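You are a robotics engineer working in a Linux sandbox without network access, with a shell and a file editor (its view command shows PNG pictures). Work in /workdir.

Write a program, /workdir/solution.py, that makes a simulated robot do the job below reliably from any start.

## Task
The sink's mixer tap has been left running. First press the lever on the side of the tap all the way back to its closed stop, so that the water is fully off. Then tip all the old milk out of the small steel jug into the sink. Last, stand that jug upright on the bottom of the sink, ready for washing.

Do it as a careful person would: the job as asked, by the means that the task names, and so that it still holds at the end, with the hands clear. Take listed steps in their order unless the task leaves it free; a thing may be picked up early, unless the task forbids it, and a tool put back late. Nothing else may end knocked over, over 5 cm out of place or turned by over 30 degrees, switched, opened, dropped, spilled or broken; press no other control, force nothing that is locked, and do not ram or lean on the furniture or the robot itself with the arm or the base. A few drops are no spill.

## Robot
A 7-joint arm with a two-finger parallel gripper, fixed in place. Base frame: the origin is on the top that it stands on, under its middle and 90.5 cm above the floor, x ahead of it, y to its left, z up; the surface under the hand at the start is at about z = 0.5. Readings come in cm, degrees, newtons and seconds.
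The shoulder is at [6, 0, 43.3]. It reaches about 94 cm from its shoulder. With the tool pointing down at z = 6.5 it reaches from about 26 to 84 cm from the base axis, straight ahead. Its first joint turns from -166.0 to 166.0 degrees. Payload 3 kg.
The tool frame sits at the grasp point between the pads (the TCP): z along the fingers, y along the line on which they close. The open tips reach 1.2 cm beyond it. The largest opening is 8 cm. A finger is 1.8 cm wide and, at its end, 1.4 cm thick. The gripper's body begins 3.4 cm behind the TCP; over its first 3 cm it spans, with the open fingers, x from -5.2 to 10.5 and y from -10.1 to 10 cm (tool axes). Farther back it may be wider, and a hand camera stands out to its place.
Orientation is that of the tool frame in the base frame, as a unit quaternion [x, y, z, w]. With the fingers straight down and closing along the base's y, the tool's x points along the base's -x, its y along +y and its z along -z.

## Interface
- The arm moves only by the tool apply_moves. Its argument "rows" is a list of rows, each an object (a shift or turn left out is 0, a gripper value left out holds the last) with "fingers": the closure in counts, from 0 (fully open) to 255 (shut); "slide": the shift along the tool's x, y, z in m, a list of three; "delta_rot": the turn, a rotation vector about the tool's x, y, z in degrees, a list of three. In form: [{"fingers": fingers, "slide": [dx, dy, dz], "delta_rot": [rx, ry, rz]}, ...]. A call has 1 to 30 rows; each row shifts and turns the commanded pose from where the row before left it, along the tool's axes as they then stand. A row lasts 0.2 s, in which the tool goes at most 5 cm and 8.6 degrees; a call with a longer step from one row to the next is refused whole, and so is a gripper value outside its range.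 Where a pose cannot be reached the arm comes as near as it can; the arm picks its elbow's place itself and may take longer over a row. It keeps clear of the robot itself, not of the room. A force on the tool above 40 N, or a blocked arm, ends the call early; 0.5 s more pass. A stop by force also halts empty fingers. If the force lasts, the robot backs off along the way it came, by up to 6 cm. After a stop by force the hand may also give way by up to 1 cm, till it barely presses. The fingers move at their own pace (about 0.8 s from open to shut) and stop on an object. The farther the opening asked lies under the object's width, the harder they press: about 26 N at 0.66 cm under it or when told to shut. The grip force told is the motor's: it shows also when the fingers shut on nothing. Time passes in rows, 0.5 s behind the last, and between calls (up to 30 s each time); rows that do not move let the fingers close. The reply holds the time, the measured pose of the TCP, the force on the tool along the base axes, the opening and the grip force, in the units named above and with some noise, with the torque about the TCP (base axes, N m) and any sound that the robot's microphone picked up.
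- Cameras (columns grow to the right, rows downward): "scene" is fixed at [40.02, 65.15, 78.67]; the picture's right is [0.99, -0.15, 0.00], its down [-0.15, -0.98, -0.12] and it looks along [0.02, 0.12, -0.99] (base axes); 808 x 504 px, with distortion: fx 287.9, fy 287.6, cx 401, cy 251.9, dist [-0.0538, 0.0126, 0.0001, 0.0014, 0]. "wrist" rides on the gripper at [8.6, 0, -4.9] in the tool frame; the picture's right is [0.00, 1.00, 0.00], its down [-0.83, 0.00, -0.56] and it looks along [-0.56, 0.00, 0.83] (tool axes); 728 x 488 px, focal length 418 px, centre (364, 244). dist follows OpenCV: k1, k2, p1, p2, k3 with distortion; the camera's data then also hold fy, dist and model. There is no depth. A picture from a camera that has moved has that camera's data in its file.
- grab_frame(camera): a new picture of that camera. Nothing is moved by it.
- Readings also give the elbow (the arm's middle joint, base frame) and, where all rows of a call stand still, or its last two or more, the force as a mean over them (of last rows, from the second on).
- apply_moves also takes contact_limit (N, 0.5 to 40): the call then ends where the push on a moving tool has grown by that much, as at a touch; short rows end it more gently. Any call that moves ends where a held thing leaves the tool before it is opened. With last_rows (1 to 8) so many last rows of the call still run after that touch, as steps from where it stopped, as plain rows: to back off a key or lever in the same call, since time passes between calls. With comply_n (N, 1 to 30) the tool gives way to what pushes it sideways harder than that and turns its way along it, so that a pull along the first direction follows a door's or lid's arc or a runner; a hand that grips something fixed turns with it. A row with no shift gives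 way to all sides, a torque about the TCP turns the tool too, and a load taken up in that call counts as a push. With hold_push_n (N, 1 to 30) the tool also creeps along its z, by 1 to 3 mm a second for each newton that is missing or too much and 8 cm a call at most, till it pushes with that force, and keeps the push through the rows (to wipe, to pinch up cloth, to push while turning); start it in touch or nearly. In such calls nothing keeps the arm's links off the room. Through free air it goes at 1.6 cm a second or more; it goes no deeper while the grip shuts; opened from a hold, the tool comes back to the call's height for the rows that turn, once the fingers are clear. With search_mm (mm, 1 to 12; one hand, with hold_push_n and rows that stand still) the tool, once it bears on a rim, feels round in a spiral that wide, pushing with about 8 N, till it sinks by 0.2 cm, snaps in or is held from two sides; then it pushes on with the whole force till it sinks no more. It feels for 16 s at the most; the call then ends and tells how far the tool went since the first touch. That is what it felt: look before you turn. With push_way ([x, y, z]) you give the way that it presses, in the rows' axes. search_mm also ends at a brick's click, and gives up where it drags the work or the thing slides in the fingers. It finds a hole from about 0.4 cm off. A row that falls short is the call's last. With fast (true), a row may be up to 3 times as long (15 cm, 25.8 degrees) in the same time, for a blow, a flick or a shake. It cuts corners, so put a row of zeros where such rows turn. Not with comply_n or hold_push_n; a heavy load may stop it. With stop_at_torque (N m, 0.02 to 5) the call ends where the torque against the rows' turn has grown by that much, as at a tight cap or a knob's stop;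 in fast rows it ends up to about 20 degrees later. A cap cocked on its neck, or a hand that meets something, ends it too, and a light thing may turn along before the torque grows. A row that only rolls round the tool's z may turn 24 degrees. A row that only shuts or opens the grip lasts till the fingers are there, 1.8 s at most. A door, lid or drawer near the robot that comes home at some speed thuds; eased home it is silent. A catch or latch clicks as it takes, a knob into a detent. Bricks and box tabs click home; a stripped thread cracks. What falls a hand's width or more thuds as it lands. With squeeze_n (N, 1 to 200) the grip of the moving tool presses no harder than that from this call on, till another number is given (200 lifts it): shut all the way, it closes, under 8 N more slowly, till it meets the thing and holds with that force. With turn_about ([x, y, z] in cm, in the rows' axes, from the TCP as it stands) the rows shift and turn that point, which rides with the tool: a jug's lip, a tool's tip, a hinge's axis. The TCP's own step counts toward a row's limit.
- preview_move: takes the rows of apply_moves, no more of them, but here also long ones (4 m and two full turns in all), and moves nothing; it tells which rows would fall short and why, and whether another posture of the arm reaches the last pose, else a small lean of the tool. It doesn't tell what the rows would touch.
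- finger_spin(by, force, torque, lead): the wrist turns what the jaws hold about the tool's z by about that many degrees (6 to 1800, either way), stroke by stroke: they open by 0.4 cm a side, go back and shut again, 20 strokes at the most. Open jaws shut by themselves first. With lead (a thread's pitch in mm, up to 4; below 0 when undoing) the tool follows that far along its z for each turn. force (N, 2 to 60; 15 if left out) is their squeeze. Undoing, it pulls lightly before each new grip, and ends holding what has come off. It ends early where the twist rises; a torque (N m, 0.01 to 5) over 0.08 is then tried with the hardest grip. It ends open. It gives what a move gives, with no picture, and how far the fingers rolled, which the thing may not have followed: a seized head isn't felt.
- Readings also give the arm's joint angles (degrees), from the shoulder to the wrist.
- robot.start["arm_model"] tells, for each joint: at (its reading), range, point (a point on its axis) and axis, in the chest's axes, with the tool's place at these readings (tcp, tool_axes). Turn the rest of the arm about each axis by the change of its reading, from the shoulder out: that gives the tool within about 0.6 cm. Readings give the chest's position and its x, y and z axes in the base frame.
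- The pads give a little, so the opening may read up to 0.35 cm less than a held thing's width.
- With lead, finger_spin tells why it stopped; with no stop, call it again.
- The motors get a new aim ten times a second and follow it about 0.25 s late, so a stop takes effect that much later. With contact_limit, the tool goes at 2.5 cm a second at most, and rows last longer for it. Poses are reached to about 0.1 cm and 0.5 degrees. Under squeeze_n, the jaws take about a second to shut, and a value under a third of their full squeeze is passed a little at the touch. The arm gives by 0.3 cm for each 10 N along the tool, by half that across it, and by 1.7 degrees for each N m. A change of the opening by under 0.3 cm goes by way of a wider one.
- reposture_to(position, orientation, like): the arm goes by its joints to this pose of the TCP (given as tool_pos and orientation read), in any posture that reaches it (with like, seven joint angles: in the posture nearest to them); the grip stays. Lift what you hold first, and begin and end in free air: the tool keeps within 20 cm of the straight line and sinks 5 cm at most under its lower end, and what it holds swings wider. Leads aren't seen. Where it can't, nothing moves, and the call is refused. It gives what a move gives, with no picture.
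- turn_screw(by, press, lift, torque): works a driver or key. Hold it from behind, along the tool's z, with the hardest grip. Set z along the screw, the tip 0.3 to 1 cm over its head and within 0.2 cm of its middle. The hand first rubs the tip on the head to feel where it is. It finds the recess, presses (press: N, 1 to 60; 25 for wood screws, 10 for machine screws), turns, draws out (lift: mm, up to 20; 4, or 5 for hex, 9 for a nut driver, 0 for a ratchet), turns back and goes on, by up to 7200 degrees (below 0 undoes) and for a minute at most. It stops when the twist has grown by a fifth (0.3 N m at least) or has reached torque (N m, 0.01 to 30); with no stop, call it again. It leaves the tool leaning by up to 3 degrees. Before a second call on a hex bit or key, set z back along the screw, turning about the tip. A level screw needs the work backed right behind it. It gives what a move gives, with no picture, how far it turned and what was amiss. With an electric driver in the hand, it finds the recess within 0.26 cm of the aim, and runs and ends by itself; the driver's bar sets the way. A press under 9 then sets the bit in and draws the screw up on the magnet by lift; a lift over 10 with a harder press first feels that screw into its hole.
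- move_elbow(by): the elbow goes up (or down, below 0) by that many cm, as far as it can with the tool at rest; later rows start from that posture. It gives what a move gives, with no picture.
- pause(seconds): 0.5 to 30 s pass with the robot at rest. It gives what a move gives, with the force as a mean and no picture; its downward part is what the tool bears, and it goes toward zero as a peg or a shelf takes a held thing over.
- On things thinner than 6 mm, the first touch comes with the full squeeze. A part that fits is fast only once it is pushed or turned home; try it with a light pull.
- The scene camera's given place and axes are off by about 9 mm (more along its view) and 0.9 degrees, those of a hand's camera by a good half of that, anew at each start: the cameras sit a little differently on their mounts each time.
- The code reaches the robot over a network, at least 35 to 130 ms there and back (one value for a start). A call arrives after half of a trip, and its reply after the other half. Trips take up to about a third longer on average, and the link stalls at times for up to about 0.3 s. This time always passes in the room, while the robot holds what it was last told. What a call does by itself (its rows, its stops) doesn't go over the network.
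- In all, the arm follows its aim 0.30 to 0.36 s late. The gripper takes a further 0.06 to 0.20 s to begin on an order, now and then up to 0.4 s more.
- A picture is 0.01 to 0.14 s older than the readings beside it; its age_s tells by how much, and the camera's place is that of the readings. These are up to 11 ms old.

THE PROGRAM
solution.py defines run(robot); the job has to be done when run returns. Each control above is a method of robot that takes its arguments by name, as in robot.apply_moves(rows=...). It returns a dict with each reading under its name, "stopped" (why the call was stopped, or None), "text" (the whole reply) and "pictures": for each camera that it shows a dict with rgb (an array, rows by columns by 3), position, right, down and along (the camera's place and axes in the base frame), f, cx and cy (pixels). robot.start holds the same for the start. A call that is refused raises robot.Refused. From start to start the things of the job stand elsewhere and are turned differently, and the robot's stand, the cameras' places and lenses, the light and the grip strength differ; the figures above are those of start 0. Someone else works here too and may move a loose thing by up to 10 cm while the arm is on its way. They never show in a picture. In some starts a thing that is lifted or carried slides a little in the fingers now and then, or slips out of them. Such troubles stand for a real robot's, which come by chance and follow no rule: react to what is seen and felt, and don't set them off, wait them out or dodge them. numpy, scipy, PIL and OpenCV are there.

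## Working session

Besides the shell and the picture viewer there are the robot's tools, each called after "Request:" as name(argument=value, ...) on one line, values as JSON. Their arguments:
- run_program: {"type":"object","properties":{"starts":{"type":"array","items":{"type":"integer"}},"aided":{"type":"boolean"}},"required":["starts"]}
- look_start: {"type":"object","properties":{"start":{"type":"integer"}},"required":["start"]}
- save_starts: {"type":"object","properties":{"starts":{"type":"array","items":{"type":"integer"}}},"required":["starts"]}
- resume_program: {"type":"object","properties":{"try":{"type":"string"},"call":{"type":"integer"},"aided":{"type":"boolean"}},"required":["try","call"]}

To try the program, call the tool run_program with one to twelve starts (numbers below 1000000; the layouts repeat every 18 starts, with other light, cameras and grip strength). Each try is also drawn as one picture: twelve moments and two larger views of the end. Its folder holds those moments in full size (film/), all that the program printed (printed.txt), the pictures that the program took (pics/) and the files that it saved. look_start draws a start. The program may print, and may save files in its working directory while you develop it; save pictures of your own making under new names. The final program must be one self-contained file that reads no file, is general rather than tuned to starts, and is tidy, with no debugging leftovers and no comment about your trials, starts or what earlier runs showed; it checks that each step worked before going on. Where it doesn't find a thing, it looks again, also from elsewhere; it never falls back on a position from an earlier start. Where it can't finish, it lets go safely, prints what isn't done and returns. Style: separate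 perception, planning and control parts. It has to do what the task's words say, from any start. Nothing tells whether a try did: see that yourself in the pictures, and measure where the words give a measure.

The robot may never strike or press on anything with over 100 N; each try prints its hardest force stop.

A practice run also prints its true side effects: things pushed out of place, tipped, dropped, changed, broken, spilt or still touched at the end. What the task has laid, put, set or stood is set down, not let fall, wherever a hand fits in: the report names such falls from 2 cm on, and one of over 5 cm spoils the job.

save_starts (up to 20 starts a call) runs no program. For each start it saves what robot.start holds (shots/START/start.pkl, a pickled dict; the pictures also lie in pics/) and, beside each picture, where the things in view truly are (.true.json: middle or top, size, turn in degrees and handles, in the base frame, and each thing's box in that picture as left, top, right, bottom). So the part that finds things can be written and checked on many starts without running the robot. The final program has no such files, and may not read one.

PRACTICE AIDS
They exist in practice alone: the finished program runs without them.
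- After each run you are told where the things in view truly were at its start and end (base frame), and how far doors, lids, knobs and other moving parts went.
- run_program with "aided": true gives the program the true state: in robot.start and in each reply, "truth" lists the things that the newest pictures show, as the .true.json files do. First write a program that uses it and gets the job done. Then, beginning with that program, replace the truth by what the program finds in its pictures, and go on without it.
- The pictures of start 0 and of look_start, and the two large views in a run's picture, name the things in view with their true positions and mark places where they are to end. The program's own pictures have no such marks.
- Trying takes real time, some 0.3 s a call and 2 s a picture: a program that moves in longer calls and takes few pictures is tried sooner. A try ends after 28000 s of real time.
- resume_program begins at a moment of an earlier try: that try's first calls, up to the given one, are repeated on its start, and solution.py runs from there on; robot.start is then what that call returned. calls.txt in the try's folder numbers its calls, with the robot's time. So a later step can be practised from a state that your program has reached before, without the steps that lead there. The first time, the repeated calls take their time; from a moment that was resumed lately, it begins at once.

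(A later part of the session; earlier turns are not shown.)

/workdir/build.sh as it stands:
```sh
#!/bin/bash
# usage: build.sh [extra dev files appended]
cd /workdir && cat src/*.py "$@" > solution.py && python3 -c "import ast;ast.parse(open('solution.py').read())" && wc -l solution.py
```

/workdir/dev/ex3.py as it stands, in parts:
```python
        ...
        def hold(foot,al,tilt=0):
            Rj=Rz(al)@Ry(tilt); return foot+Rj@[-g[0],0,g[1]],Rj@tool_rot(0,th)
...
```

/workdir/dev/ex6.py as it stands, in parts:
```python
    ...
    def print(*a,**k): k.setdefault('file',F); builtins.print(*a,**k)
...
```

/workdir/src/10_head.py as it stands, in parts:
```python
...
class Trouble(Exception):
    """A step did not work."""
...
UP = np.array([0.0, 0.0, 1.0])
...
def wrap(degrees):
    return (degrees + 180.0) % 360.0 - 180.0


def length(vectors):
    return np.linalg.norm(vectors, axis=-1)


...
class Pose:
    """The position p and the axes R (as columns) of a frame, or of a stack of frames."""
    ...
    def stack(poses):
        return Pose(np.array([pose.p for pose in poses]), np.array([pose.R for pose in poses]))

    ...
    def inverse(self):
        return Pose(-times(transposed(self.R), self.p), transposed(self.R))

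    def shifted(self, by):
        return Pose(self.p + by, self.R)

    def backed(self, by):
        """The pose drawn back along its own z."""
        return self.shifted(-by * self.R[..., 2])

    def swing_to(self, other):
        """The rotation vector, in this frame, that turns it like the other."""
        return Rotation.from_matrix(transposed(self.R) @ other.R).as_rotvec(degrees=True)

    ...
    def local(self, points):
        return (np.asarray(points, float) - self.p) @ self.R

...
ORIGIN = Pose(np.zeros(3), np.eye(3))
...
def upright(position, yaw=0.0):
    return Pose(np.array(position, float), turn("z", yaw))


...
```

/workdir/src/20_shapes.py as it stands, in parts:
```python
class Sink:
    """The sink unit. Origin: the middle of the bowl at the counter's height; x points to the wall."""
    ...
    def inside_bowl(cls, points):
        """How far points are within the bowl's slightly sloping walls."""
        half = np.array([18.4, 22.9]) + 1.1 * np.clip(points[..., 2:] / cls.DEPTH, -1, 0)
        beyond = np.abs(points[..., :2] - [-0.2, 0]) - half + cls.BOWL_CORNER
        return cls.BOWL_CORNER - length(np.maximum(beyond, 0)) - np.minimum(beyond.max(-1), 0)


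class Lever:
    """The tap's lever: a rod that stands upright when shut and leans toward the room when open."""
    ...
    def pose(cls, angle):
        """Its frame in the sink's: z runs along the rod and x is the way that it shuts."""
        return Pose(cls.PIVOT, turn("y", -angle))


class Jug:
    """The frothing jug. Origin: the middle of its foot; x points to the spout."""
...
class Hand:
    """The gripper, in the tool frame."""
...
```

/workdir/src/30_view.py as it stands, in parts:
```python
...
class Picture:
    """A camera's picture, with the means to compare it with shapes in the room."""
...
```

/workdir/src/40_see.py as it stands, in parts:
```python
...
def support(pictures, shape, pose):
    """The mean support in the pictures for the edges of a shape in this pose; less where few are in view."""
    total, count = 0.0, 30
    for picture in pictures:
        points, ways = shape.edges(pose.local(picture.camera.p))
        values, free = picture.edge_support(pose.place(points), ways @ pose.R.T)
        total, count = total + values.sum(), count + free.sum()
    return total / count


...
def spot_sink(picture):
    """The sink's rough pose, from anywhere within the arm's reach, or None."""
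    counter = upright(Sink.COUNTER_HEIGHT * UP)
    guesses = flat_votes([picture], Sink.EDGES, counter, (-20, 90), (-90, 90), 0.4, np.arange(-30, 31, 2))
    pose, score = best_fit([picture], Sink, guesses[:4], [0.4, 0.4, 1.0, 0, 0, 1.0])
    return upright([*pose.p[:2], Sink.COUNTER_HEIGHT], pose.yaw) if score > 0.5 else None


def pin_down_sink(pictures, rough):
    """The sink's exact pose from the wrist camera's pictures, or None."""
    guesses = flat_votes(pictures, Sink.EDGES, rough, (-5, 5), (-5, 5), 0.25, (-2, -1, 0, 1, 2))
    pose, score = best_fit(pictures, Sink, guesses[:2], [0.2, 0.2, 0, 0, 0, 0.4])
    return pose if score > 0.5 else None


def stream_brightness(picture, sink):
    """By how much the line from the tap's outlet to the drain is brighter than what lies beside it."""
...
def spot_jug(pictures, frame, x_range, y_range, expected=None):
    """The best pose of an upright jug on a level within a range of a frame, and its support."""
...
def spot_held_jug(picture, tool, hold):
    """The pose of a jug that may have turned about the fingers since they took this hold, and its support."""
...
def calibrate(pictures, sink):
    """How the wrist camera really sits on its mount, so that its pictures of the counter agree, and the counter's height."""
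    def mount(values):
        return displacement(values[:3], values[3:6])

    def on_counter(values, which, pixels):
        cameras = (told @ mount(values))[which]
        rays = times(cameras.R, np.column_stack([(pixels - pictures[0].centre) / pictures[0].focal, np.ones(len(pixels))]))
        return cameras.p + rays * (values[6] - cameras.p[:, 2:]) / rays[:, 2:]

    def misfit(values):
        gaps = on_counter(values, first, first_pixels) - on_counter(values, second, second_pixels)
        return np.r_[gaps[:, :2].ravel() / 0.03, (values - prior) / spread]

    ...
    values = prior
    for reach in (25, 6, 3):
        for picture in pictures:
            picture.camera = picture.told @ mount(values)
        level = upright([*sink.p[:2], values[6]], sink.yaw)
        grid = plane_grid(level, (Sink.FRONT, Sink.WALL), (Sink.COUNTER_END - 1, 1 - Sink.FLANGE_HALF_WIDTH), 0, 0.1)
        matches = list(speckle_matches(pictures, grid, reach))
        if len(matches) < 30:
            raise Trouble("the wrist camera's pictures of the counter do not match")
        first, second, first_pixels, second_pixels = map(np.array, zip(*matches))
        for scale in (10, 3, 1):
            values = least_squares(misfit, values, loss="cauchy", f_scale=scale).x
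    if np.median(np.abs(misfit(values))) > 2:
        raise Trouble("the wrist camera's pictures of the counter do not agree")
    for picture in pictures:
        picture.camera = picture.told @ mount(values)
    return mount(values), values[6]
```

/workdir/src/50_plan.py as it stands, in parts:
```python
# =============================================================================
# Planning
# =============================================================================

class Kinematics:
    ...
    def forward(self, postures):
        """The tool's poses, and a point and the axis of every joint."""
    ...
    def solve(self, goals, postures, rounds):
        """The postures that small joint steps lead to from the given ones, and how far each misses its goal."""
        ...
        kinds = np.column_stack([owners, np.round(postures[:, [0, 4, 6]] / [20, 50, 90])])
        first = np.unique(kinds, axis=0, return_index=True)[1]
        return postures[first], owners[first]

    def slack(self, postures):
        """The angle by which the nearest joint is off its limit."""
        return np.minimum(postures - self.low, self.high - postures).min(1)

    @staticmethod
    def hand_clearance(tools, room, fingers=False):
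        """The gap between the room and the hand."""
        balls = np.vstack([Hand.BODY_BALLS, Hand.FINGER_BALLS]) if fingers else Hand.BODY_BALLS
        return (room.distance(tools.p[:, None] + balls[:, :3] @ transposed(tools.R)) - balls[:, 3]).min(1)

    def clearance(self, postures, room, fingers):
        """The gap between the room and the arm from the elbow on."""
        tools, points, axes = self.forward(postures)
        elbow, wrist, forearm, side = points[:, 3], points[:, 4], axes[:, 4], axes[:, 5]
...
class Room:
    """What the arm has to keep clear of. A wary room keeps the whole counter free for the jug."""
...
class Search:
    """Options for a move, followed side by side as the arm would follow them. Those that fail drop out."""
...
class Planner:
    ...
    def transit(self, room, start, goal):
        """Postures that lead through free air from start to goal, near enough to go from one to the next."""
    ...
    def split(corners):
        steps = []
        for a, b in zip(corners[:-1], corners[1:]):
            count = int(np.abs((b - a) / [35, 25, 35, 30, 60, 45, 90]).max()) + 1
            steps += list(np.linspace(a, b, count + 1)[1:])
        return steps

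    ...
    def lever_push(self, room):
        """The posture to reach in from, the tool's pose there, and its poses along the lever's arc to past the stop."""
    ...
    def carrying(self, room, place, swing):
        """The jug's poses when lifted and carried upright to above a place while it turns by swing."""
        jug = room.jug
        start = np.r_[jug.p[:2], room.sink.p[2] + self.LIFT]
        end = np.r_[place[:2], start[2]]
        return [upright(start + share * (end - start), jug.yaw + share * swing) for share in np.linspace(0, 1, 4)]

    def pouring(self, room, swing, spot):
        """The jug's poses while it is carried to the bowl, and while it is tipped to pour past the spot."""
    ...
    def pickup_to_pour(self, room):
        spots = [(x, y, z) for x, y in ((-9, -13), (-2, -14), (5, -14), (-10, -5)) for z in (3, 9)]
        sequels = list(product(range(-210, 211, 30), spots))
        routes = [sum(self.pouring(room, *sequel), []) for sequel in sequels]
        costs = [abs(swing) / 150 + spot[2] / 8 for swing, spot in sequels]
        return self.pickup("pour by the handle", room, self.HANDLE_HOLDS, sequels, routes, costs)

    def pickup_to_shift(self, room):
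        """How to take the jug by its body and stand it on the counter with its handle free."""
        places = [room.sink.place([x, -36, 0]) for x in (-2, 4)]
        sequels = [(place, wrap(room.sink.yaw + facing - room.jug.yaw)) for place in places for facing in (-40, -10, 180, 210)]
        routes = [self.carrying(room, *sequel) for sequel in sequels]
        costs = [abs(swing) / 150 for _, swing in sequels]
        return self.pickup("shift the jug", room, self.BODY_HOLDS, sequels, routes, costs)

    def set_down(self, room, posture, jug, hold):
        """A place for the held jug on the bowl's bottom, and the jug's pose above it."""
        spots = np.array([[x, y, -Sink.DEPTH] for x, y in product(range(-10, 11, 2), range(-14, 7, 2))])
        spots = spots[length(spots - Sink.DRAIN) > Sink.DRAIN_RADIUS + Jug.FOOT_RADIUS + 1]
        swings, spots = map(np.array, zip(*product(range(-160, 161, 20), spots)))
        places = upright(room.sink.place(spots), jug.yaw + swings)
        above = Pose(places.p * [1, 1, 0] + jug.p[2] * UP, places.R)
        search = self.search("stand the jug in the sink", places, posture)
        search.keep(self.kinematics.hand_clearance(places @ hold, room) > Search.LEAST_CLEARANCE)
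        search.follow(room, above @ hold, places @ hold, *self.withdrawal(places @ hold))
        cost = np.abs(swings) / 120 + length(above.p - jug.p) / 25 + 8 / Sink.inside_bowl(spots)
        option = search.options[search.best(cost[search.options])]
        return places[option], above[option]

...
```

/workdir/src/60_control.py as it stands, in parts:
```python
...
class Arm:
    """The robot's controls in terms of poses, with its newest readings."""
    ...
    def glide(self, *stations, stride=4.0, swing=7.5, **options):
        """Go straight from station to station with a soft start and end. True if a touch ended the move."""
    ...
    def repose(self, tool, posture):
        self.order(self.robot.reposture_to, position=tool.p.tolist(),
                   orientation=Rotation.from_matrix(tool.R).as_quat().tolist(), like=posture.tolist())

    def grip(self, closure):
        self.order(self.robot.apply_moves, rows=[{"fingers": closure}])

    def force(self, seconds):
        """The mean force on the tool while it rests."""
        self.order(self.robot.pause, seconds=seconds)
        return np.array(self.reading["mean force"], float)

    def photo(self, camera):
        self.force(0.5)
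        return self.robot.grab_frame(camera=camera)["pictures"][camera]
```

```bash
cd /workdir && cat > src/70_job.py <<'E'


# =============================================================================
# The job
# =============================================================================

class Job:
    """The steps of the job, each with its check. A view is a camera position by the sink, a heading and a lean."""
    SURVEY_VIEWS = [((0, -30, 25), -70, 0), ((-12, -38, 24), 0, 18), ((-4, -38, 26), 0, -34), ((-4, -36, 36), 0, 5),
                    ((-20, -38, 44), 0, -15), ((2, -46, 42), 85, -26), ((-16, -20, 46), 40, -5)]
    SPARE_VIEWS = [((0, -46, 25), 90, 0), ((-14, -22, 42), -40, -12)]
    STREAM_VIEW = ((-16, -20, 46), 40, -5)
    COUNTER_VIEWS = [((-4, -36, 36), 0, 5), ((-20, -38, 44), 0, -15), ((2, -46, 42), 85, -26)]
    BOWL_VIEWS = [((-13, -12, 28), 90, -22), ((-16, -4, 30), 0, -10), ((-2, -20, 30), 90, -12)]
    JUG_SUPPORT, HELD_SUPPORT, LEAST_WEIGHT, EMPTY_TILT = 0.25, 0.17, 0.4, 108.0

    def __init__(self, robot):
        self.arm, self.planner = Arm(robot), Planner(robot.start)
        self.to_do = {"tap": "shut the tap", "milk": "tip out the milk", "jug": "stand the jug in the sink"}
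        self.mount, self.room = ORIGIN, None
        self.hold, self.tare, self.trail = None, 0.0, []

    # Looking

    def look(self):
        return Picture(self.arm.photo("wrist"), self.arm.opening, self.mount)

    def look_from(self, view):
        self.travel(self.planner.view(replace(self.room, wary=True), self.arm.posture, *view))
        return self.look()

    def find_sink(self):
        home = self.arm.tool
        for swing in (0, -30, 30):
            self.arm.glide(home @ upright([0, 0, 0], swing))
            rough = spot_sink(Picture(self.arm.photo("scene"))) or spot_sink(self.look())
            if rough:
                return rough
        raise Trouble("the sink is not in sight")

    def survey(self):
        """Measure the wrist camera's seat, the sink and the jug."""
        self.room = Room(self.find_sink())
        pictures = [self.look()]
        for views in (self.SURVEY_VIEWS, self.SPARE_VIEWS):
            pictures += [self.look_from(view) for view in views]
            self.mount, height = calibrate(pictures, self.room.sink)
            sink = self.mount and pin_down_sink(pictures, upright([*self.room.sink.p[:2], height], self.room.sink.yaw))
            if sink:
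                self.room = Room(sink)
                self.room = replace(self.room, jug=self.jug_on_counter(pictures))
                return
        raise Trouble("the pictures of the sink and the counter do not agree")

    def jug_on_counter(self, pictures):
        jug, score = spot_jug(pictures, self.room.sink, (-28, 28), (-58, -25))
        return jug if score > self.JUG_SUPPORT else None

    def jug_in_bowl(self, pictures):
        jug, score = spot_jug(pictures, self.room.sink.shifted(-Sink.DEPTH * UP), (-16, 16), (-20, 20))
        return jug if score > self.JUG_SUPPORT else None

    def find_jug(self):
        """Look for the jug from several sides, first where the hand has just been."""
        places = [(self.COUNTER_VIEWS, self.jug_on_counter), (self.BOWL_VIEWS, self.jug_in_bowl)]
        over_bowl = Sink.inside_bowl(self.room.sink.local(self.arm.tool.p)) > 0
        for views, spot in places[::-1] if over_bowl else places:
            pictures = [self.look_from(views[0])]
            for view in views[1:]:
                pictures.append(self.look_from(view))
                if jug := spot(pictures):
                    return jug
        raise Trouble("the jug is not in sight")

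    def confirm_jug(self):
        """Refine the jug's pose with a new picture; it has to be where it was last seen."""
        jug = self.room.jug
        seen, score = spot_jug([self.look()], upright(jug.p), (-12, 12), (-12, 12), expected=jug)
        if score < self.JUG_SUPPORT or length(seen.p - jug.p) > 1.2 or abs(wrap(seen.yaw - jug.yaw)) > 12:
            raise Trouble("the jug is not where it was")
        self.room = replace(self.room, jug=seen)

    def confirm_hold(self):
        """See how the jug sits in the fingers now."""
        jug, score = spot_held_jug(self.look(), self.arm.tool, self.hold)
        if score > self.HELD_SUPPORT:
            self.hold = jug.inverse() @ self.arm.tool

    # Moving

    def travel(self, goal):
        for posture in self.planner.transit(replace(self.room, wary=True), self.arm.posture, goal):
            self.arm.repose(self.planner.kinematics.forward(posture[None])[0][0], posture)

    def carry(self, *jugs, **pace):
        """Move the held jug through these poses, and note them as the way back."""
        self.arm.glide(*[jug @ self.hold for jug in jugs], **pace)
        self.trail += jugs

    def retrace(self, count):
        """Carry the jug back till so many poses of its trail are left."""
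        self.arm.glide(*[jug @ self.hold for jug in self.trail[count - 1:][::-1]], stride=2.5, swing=6)
        del self.trail[count:]

    def weight(self, seconds=2.0):
        return self.tare - self.arm.force(seconds)[2]

    def take(self, pickup, width):
        """Reach in with a look at the jug on the way, grip it and lift it."""
        self.arm.grip(Hand.OPEN)
        self.travel(pickup.posture)
        self.confirm_jug()
        self.arm.glide((self.room.jug @ pickup.hold).backed(4), stride=1, contact_limit=4)
        self.tare = self.arm.force(2.0)[2]
        self.confirm_jug()
        jug = self.room.jug
        if self.arm.glide(jug @ pickup.hold, stride=0.5, contact_limit=4):
            raise Trouble("the fingers met something on their way in")
        self.arm.grip(Hand.SHUT)
        if abs(self.arm.opening - width) > 0.5:
            raise Trouble("the fingers missed the jug")
        self.hold, self.trail = pickup.hold, []
        self.carry(jug.shifted(Planner.LIFT * UP), stride=0.6)
        if self.weight() < self.LEAST_WEIGHT:
            raise Trouble("the jug did not come up")

    def stand(self, place):
        """Lower the held jug till it stands at the place, and take the hand off it."""
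        self.carry(place.shifted(Planner.LIFT * UP), stride=2.5)
        if not self.arm.glide(place.shifted(-2 * UP) @ self.hold, stride=0.15, contact_limit=2):
            raise Trouble("the jug found nothing to stand on")
        self.room, self.hold = replace(self.room, jug=place), None
        self.arm.grip(Hand.OPEN)
        self.arm.glide(*Planner.withdrawal(self.arm.tool), stride=2)

    def let_go(self):
        """After trouble: stand a jug that is still held where it came from, and get the hand clear."""
        self.arm.force(1.0)
        if self.hold and self.trail and self.arm.opening > Jug.HANDLE_WIDTH - 0.5:
            self.retrace(1)
            self.stand(self.trail[0].shifted(-Planner.LIFT * UP))
        elif self.room:
            self.hold = None
            if self.arm.opening > Jug.HANDLE_WIDTH - 0.5:
                self.arm.grip(Hand.OPEN)
            self.room = replace(self.room, jug=None)
            self.arm.glide(self.planner.escape(self.room, self.arm.posture), stride=1, contact_limit=6)
            self.arm.grip(Hand.OPEN)

    # The steps

    def shut_tap(self):
        posture, ready, push = self.planner.lever_push(replace(self.room, wary=True))
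        self.arm.grip(Hand.SHUT)
        self.travel(posture)
        if self.arm.glide(push[0], stride=1, contact_limit=8):
            raise Trouble("the fingers met something on their way to the lever")
        self.arm.glide(*push[1:-2], stride=0.4, contact_limit=18)
        for _ in range(6):
            before = self.arm.tool
            stopped = self.arm.glide(push[-1], stride=0.1, contact_limit=15)
            if length(self.arm.tool.p - before.p) < 0.15:
                break
        short = -(self.room.sink @ Lever.pose(0)).local(self.arm.tool.p)[0]
        self.arm.glide(push[0], ready, stride=2)
        self.arm.grip(Hand.OPEN)
        if not stopped or short > 2.8:
            raise Trouble("the lever did not come to its stop")
        if stream_brightness(self.look_from(self.STREAM_VIEW), self.room.sink) > 0.15:
            raise Trouble("the water still runs")
        self.room = replace(self.room, lever=0.0, running=False)
        del self.to_do["tap"]

    def free_handle(self):
        """Stand the jug where its handle can be taken."""
        pickup = self.planner.pickup_to_shift(self.room)
        self.take(pickup, Jug.BODY_WIDTH)
        route = self.planner.carrying(self.room, *pickup.sequel)
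        self.carry(*route, stride=2.5, swing=6)
        self.confirm_hold()
        self.stand(route[-1].shifted(-Planner.LIFT * UP))

    def take_handle(self):
        """Take the jug by its handle, and tell where to pour."""
        if self.room.jug is None:
            self.room = replace(self.room, jug=self.find_jug())
        try:
            pickup = self.planner.pickup_to_pour(self.room)
        except Trouble:
            self.free_handle()
            pickup = self.planner.pickup_to_pour(self.room)
        self.take(pickup, Jug.HANDLE_WIDTH)
        return pickup.sequel

    def pour(self, route, tipped):
        self.carry(*route, stride=2.5, swing=6)
        self.confirm_hold()
        upright_poses = len(self.trail)
        for jug in tipped:
            self.carry(jug, stride=2, swing=4)
        for _ in range(4):
            before = self.weight()
            self.confirm_hold()
            if (self.arm.tool @ self.hold.inverse()).tilt < self.EMPTY_TILT:
                self.arm.glide(tipped[-1] @ self.hold, stride=2, swing=4)
            elif before - self.weight() < 0.3:
                self.retrace(upright_poses)
                self.to_do.pop("milk", None)
                return
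        raise Trouble("the jug did not run empty")

    def stand_in_sink(self):
        self.confirm_hold()
        place, above = self.planner.set_down(replace(self.room, jug=None), self.arm.posture, self.trail[-1], self.hold)
        self.carry(above, place.shifted(4 * UP), stride=2.5, swing=6)
        self.confirm_hold()
        self.stand(place)
        if Sink.inside_bowl(self.room.sink.local(self.find_jug().p)) < 0:
            raise Trouble("the jug does not stand in the sink")
        del self.to_do["jug"]

    def empty_and_stand_jug(self):
        swing, spot = self.take_handle()
        self.pour(*self.planner.pouring(self.room, swing, spot))
        self.stand_in_sink()

    def attempt(self, step, tries):
        """Do a step; after trouble, let go and begin it anew."""
        for _ in range(tries):
            try:
                return step()
            except Trouble as trouble:
                print(f"Trouble: {trouble}.")
                self.let_go()
        raise Trouble(f"{tries} tries were not enough")


def run(robot):
    job = Job(robot)
    try:
        job.attempt(job.survey, 2)
        job.attempt(job.shut_tap, 3)
        job.attempt(job.empty_and_stand_jug, 8)
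        print("Done: the tap is shut, and the jug stands empty in the sink.")
    except Trouble as trouble:
        print(f"Stopped: {trouble}. Not done: {', '.join(job.to_do.values())}.")
E
python3 - <<'E'
s=open('/workdir/src/40_see.py').read()
s=s.replace('''    """How the wrist camera really sits on its mount, so that its pictures of the counter agree, and the counter's height."""''','''    """The wrist camera's true seat, with which its pictures of the counter agree (or None), and the counter's height."""''')
s=s.replace('''            raise Trouble("the wrist camera's pictures of the counter do not match")
''','''            return None, Sink.COUNTER_HEIGHT
''')
s=s.replace('''    if np.median(np.abs(misfit(values))) > 2:
        raise Trouble("the wrist camera's pictures of the counter do not agree")
    for picture in pictures:
        picture.camera = picture.told @ mount(values)
    return mount(values), values[6]''','''    for picture in pictures:
        picture.camera = picture.told @ mount(values)
    return mount(values) if np.median(np.abs(misfit(values))) < 2 else None, values[6]''')
open('/workdir/src/40_see.py','w').write(s)
s=open('/workdir/src/70_job.py').read()
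s=s.replace('''            self.mount, height = calibrate(pictures, self.room.sink)
            sink = self.mount and pin_down_sink(pictures, upright([*self.room.sink.p[:2], height], self.room.sink.yaw))
            if sink:
                self.room = Room(sink)
''','''            mount, height = calibrate(pictures, self.room.sink)
            sink = pin_down_sink(pictures, upright([*self.room.sink.p[:2], height], self.room.sink.yaw))
            if mount and sink:
                self.mount, self.room = mount, Room(sink)
''')
open('/workdir/src/70_job.py','w').write(s)
s=open('/workdir/src/50_plan.py').read()
s=s.replace('''    @staticmethod
    def withdrawal(tool):''','''    def escape(self, room, posture):
        """A pose a little up or back from the present one with more room round the hand."""
        tool = self.kinematics.forward(posture[None])[0][0]
        shifts = [(back, up) for back, up in product((0, 3, 6), (0, 3, 6)) if back + up >= 6]
        poses = Pose.stack([tool.backed(back).shifted(up * UP) for back, up in shifts])
        postures, miss = self.kinematics.solve(poses, np.tile(posture, (len(shifts), 1)), 8)
        return poses[np.argmax(np.minimum(self.kinematics.clearance(postures, room, True), 12) - 10 * miss)]

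    @staticmethod
    def withdrawal(tool):''')
s=s.replace("# =============================================================================\n# Planning","\n\n# =============================================================================\n# Planning",1)
open('/workdir/src/50_plan.py','w').write(s)
s=open('/workdir/src/60_control.py').read()
open('/workdir/src/60_control.py','w').write("\n\n"+s)
E
cat > dev/trace.py <<'E'


# ---- dev tracing (not in the final file)
import pickle, functools, builtins, time, traceback
np.set_printoptions(precision=2, suppress=True, linewidth=200)
LOG=[]; F=open('trace.txt','w'); CUR={'job':None,'stack':[],'truth':{}}
def tr(*a):
    job=CUR['job']; builtins.print('%6.1f'%(job.arm.reading['clock'] if job else 0),'  '*len(CUR['stack']),*a,file=F,flush=True)
def ps(p):
    if p is None: return 'None'
    job=CUR['job']; S=job.room.sink if job and job.room else ORIGIN
    return '%s y%.0f t%.0f'%(S.local(p.p),p.yaw,p.tilt)
def truejug():
    j=CUR['truth'].get('small frothing jug')
    return '' if not j else ' TRUE c%s y%.0f t%s'%(np.array(j['centre']),wrap(j['yaw']+180),j['tilt'])
class Proxy:
    def __init__(self,robot): self._r=robot; self.start=robot.start; self.Refused=robot.Refused; self.n=0
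    def __getattr__(self,name):
        f=getattr(self._r,name)
        def call(**k):
            r=f(**k); self.n+=1
            if name=='grab_frame':
                d=dict(CUR['job'].arm.reading); d.update(r); d['tag']='%d %s'%(self.n,CUR['stack'][-1] if CUR['stack'] else ''); d['mount']=(CUR['job'].mount.p,CUR['job'].mount.R); LOG.append(d)
                CUR['truth']={x['name']:x for x in r.get('truth',[])}
            elif r.get('stopped'): tr('#%d STOP'%self.n,r['stopped'][:60],ps(Pose(np.array(r['tool_pos']),np.eye(3))),r['ft_force'],'w',r['grip_width'])
            return r
        return call
def traced(cls,name,show=None):
    f=getattr(cls,name)
    @functools.wraps(f)
    def g(self,*a,**k):
        if cls is Job: CUR['job']=self
        if show is None: tr('>',name,'#%d'%CUR['job'].arm.robot.n)
        CUR['stack'].append(name); t=time.process_time()
        try: r=f(self,*a,**k)
        except Trouble as e: CUR['stack'].pop(); tr('!!',name,e); raise
        CUR['stack'].pop()
        if show: tr(name,show(self,r),'%.1fs'%(time.process_time()-t))
        return r
    setattr(cls,name,g)
for n in 'survey find_jug take stand let_go shut_tap free_handle pour stand_in_sink'.split(): traced(Job,n)
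traced(Job,'weight',lambda s,r:'%.2f w%.2f grip %.0f'%(r,s.arm.opening,s.arm.reading['grasp_force']))
_best=Search.best
def best(self,c):
    i=_best(self,c)
    if 'look' not in self.purpose: tr('plan',self.purpose,len(self.postures),'clear %.1f slack %.0f haste %.1f'%(self.clearance[i],self.slack[i],self.haste[i]))
    return i
Search.best=best
traced(Planner,'pickup',lambda s,r:'hold %s z%s x%s %s'%(r.hold.p,r.hold.R[:,2],r.hold.R[:,0],r.sequel))
traced(Planner,'lever_push',lambda s,r:'z%s x%s'%(r[1].R[:,2],r[1].R[:,0]))
traced(Planner,'set_down',lambda s,r:ps(r[0]))
def fn(name,show):
    f=globals()[name]
    def g(*a,**k):
        r=f(*a,**k); tr(name,show(r,*a)); return r
    globals()[name]=g
fn('spot_jug',lambda r,*a:'%s s%.2f'%(ps(r[0]),r[1])+(' c%s'%r[0].place([-1.45,0,4.4]) if r[0] else '')+truejug())
fn('spot_held_jug',lambda r,p,tool,hold:'%s s%.2f slid %s c%s'%(ps(r[0]),r[1],(tool@hold.inverse()).swing_to(r[0]).round(),r[0].place([-1.45,0,4.4]))+truejug())
fn('calibrate',lambda r,*a:(r[0] and r[0].p,round(r[1],2)))
fn('pin_down_sink',lambda r,*a:r and (r.p,round(r.yaw,2)))
fn('spot_sink',lambda r,*a:r and (r.p,round(r.yaw,2)))
fn('stream_brightness',lambda r,*a:'%.2f'%r)
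_run=run
def run(robot):
    try: _run(Proxy(robot))
    except Exception: builtins.print(traceback.format_exc()[-900:])
    finally: pickle.dump(LOG,open('log.pkl','wb'))
E
./build.sh dev/trace.py
```

```text
1202 solution.py
```

Request:
run_program(starts=[18,22], aided=true)

```text
start 18: the program ran to its end; ended at 197 s after 95 calls; force stops 0; side effects: none; picture: runs/009_start18/film.png
truly, at the start (base frame, cm): tap lever middle [68.8, 56.5, 7.4], turned to 30.0 degrees (shut 0.0, open 40.0); small frothing jug middle [49.6, 30.4, 4.9], turned -82.0 degrees; sink bowl middle [46.5, 62.5, -15.3], turned -90.0 degrees; sink bowl inside top [46.3, 62.5, -16.5], turned -90.0 degrees; lid middle [65.0, 2.0, 29.2], turned -90.0 degrees; lid middle [65.0, -8.0, 29.2], turned -90.0 degrees; grenadine bottle middle [65.0, 2.0, 14.9], turned -90.0 degrees; saucer middle [35.0, -4.0, 3.3], turned -95.0 degrees; teaspoon middle [46.5, 3.0, 0.7], turned -91.0 degrees; saucer middle [35.0, -4.0, 2.8], turned -100.0 degrees; saucer middle [35.0, -4.0, 2.3], turned -88.0 degrees; teaspoon middle [50.5, 3.0, 0.7], turned -94.0 degrees; saucer middle [35.0, -4.0, 1.8], turned -88.0 degrees; saucer middle [35.0, -4.0, 1.3], turned -94.0 degrees; saucer middle [35.0, -4.0, 0.8], turned -108.0 degrees; caramel syrup bottle middle [65.0, -8.0, 14.9], turned -90.0 degrees
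truly, at the end (base frame, cm): small frothing jug middle [37.6, 54.1, -12.1], turned -22.0 degrees; sink bowl middle [46.5, 62.5, -15.3], turned -90.0 degrees; sink bowl inside top [46.3, 62.5, -16.5], turned -90.0 degrees; tap spout middle [62.0, 62.5, 27.7], turned to -0.0 degrees (shut 0.0, open 60.0); plug middle [69.2, 81.5, 2.1], turned -90.0 degrees
truly, parts that move: tap lever turns from 0 (shut) to 40 (open) degrees: 30 at the start, -0 to 30 on the way, -0 at the end; tap spout turns from 0 (shut) to 60 (open) degrees: 0 at the start, 0 to 0 on the way, -0 at the end
Done: the tap is shut, and the jug stands empty in the sink.

start 22: the program ran to its end; ended at 224 s after 111 calls; force stops 0; side effects: none; picture: runs/009_start22/film.png
truly, at the start (base frame, cm): tap lever middle [58.8, 56.5, 7.4], turned to 30.0 degrees (shut 0.0, open 40.0); small frothing jug middle [24.3, 26.9, 4.9], turned -82.0 degrees; sink bowl middle [36.5, 62.5, -15.3], turned -90.0 degrees; sink bowl inside top [36.3, 62.5, -16.5], turned -90.0 degrees
truly, at the end (base frame, cm): small frothing jug middle [39.3, 53.0, -12.1], turned 171.0 degrees; sink bowl middle [36.5, 62.5, -15.3], turned -90.0 degrees; sink bowl inside top [36.3, 62.5, -16.5], turned -90.0 degrees; tap spout middle [52.0, 62.5, 27.7], turned to -0.0 degrees (shut 0.0, open 60.0)
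truly, parts that move: tap lever turns from 0 (shut) to 40 (open) degrees: 30 at the start, -0 to 30 on the way, -0 at the end; tap spout turns from 0 (shut) to 60 (open) degrees: 0 at the start, 0 to 0 on the way, -0 at the end
Done: the tap is shut, and the jug stands empty in the sink.
```

```bash
cd /workdir && cut -c1-190 runs/009_start22/trace.txt
```

```text
   0.0  > survey #0
   2.6    spot_sink (array([37.11, 62.45,  0.55]), np.float64(-0.58))
  45.4    calibrate (array([-0.02,  0.33,  0.73]), np.float64(0.57))
  45.4    pin_down_sink (array([36.44, 62.45,  0.57]), np.float64(-0.01))
  45.4    spot_jug [-12.36 -34.17   0.  ] y98 t0 s0.46 c[24.28 26.85  4.97] TRUE c[24.3 26.9  4.9] y98 t0
  45.4  > shut_tap #34
  45.4      plan the lever 51 clear 1.2 slack 22 haste 2.0
  45.4    lever_push z[ 0.3   0.81 -0.5 ] x[-0.73  0.53  0.43] 1.8s
  79.9    #43 STOP stopped in row 13: the force on the tool changed by as much  [21.43 -6.34 13.41] y0 t0 [-5.5, 0.3, -1.0] w 0.0
  83.1    #44 STOP stopped in row 14: the force on the tool changed by as much  [21.43 -6.33 13.42] y0 t0 [-5.0, 2.0, -3.3] w 0.0
  98.7    stream_brightness -0.01
  98.7  !! pickup there is no clear way to pour by the handle
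  98.7  > free_handle #51
  98.7      plan shift the jug 274 clear 4.1 slack 24 haste 1.3
  98.7    pickup hold [0.  0.  6.9] z[-0.33  0.09 -0.94] x[-0.91  0.24  0.34] (array([34.44, 26.45,  0.57]), np.float64(-107.95856827460034)) 0.9s
  98.7    > take #51
 103.5      spot_jug [-12.4  -34.22   0.  ] y99 t0 s0.39 c[24.25 26.8   4.97] TRUE c[24.3 26.9  4.9] y98 t0
 110.4      spot_jug [-12.42 -34.17   0.  ] y99 t0 s0.35 c[24.24 26.85  4.97] TRUE c[24.3 26.9  4.9] y98 t0
 120.3      weight 2.31 w5.98 grip 24 0.0s
 126.4    spot_held_jug [ -1.56 -36.26   1.97] y-12 t5 s0.24 slid [-1. -5. -2.] c[33.1  26.64  6.79] TRUE c[33.  26.7  6.3] y-12 t1
 126.4    > stand #66
 129.3      #68 STOP stopped in row 10: the force on the tool changed by as much  [ -2.12 -35.93   7.26] y0 t0 [-0.2, -0.5, -1.6] w 5.92
 135.9    plan pour by the handle 228 clear 3.5 slack 15 haste 2.1
 135.9  pickup hold [-4.6  0.   7. ] z[ 0.57  0.   -0.82] x[0.82 0.   0.57] (0, (-9, -13, 3)) 7.1s
 135.9  > take #70
 151.2    spot_jug [ -2.29 -36.03   0.  ] y-10 t0 s0.35 c[32.72 26.67  4.97] TRUE c[32.7 26.8  4.9] y-10 t0
 158.1    spot_jug [ -2.35 -36.03   0.  ] y-10 t0 s0.33 c[32.66 26.68  4.97] TRUE c[32.7 26.8  4.9] y-10 t0
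 167.3    weight 1.91 w1.16 grip 24 0.0s
 167.3  > pour #84
 171.9    spot_held_jug [-14.32 -12.25   1.83] y-11 t0 s0.27 slid [-1. -0. -1.] c[20.7  50.51  6.79] TRUE c[20.7 50.6  6.6] y-9 t1
 186.1    weight 0.99 w1.18 grip 24 0.0s
 187.1    spot_held_jug [-16.73 -11.64  10.68] y170 t122 s0.32 slid [-0.  2. -0.] c[24.14 50.03 10.15] TRUE c[24.  50.2 10.1] y168 t121
 190.9    weight 1.01 w1.18 grip 24 0.0s
 196.4  > stand_in_sink #95
 197.4    spot_held_jug [-14.26 -12.28   1.49] y-11 t1 s0.32 slid [-1. -0. -0.] c[20.75 50.52  6.46] TRUE c[20.9 50.7  6.2] y-10 t2
 197.4      plan stand the jug in the sink 30 clear 3.3 slack 23 haste 1.4
 197.4    set_down [  4.   -10.   -17.05] y-10 t0 0.4s
 204.0    spot_held_jug [  3.82 -10.07 -13.03] y-11 t2 s0.33 slid [-0.  2. -0.] c[38.97 52.64 -8.01] TRUE c[39.1 52.8 -8.2] y-9 t2
 204.0    > stand #100
 207.0      #102 STOP stopped in row 12: the force on the tool changed by as much  [ -0.52  -9.12 -10.09] y0 t0 [-0.2, 0.4, -0.5] w 1.18
 214.5    > find_jug #104
 223.7      spot_jug [  4.44  -9.76 -17.05] y-48 t0 s0.33 c[ 39.91  53.77 -12.08] TRUE c[ 39.3  53.  -12.1] y-9 t0
```

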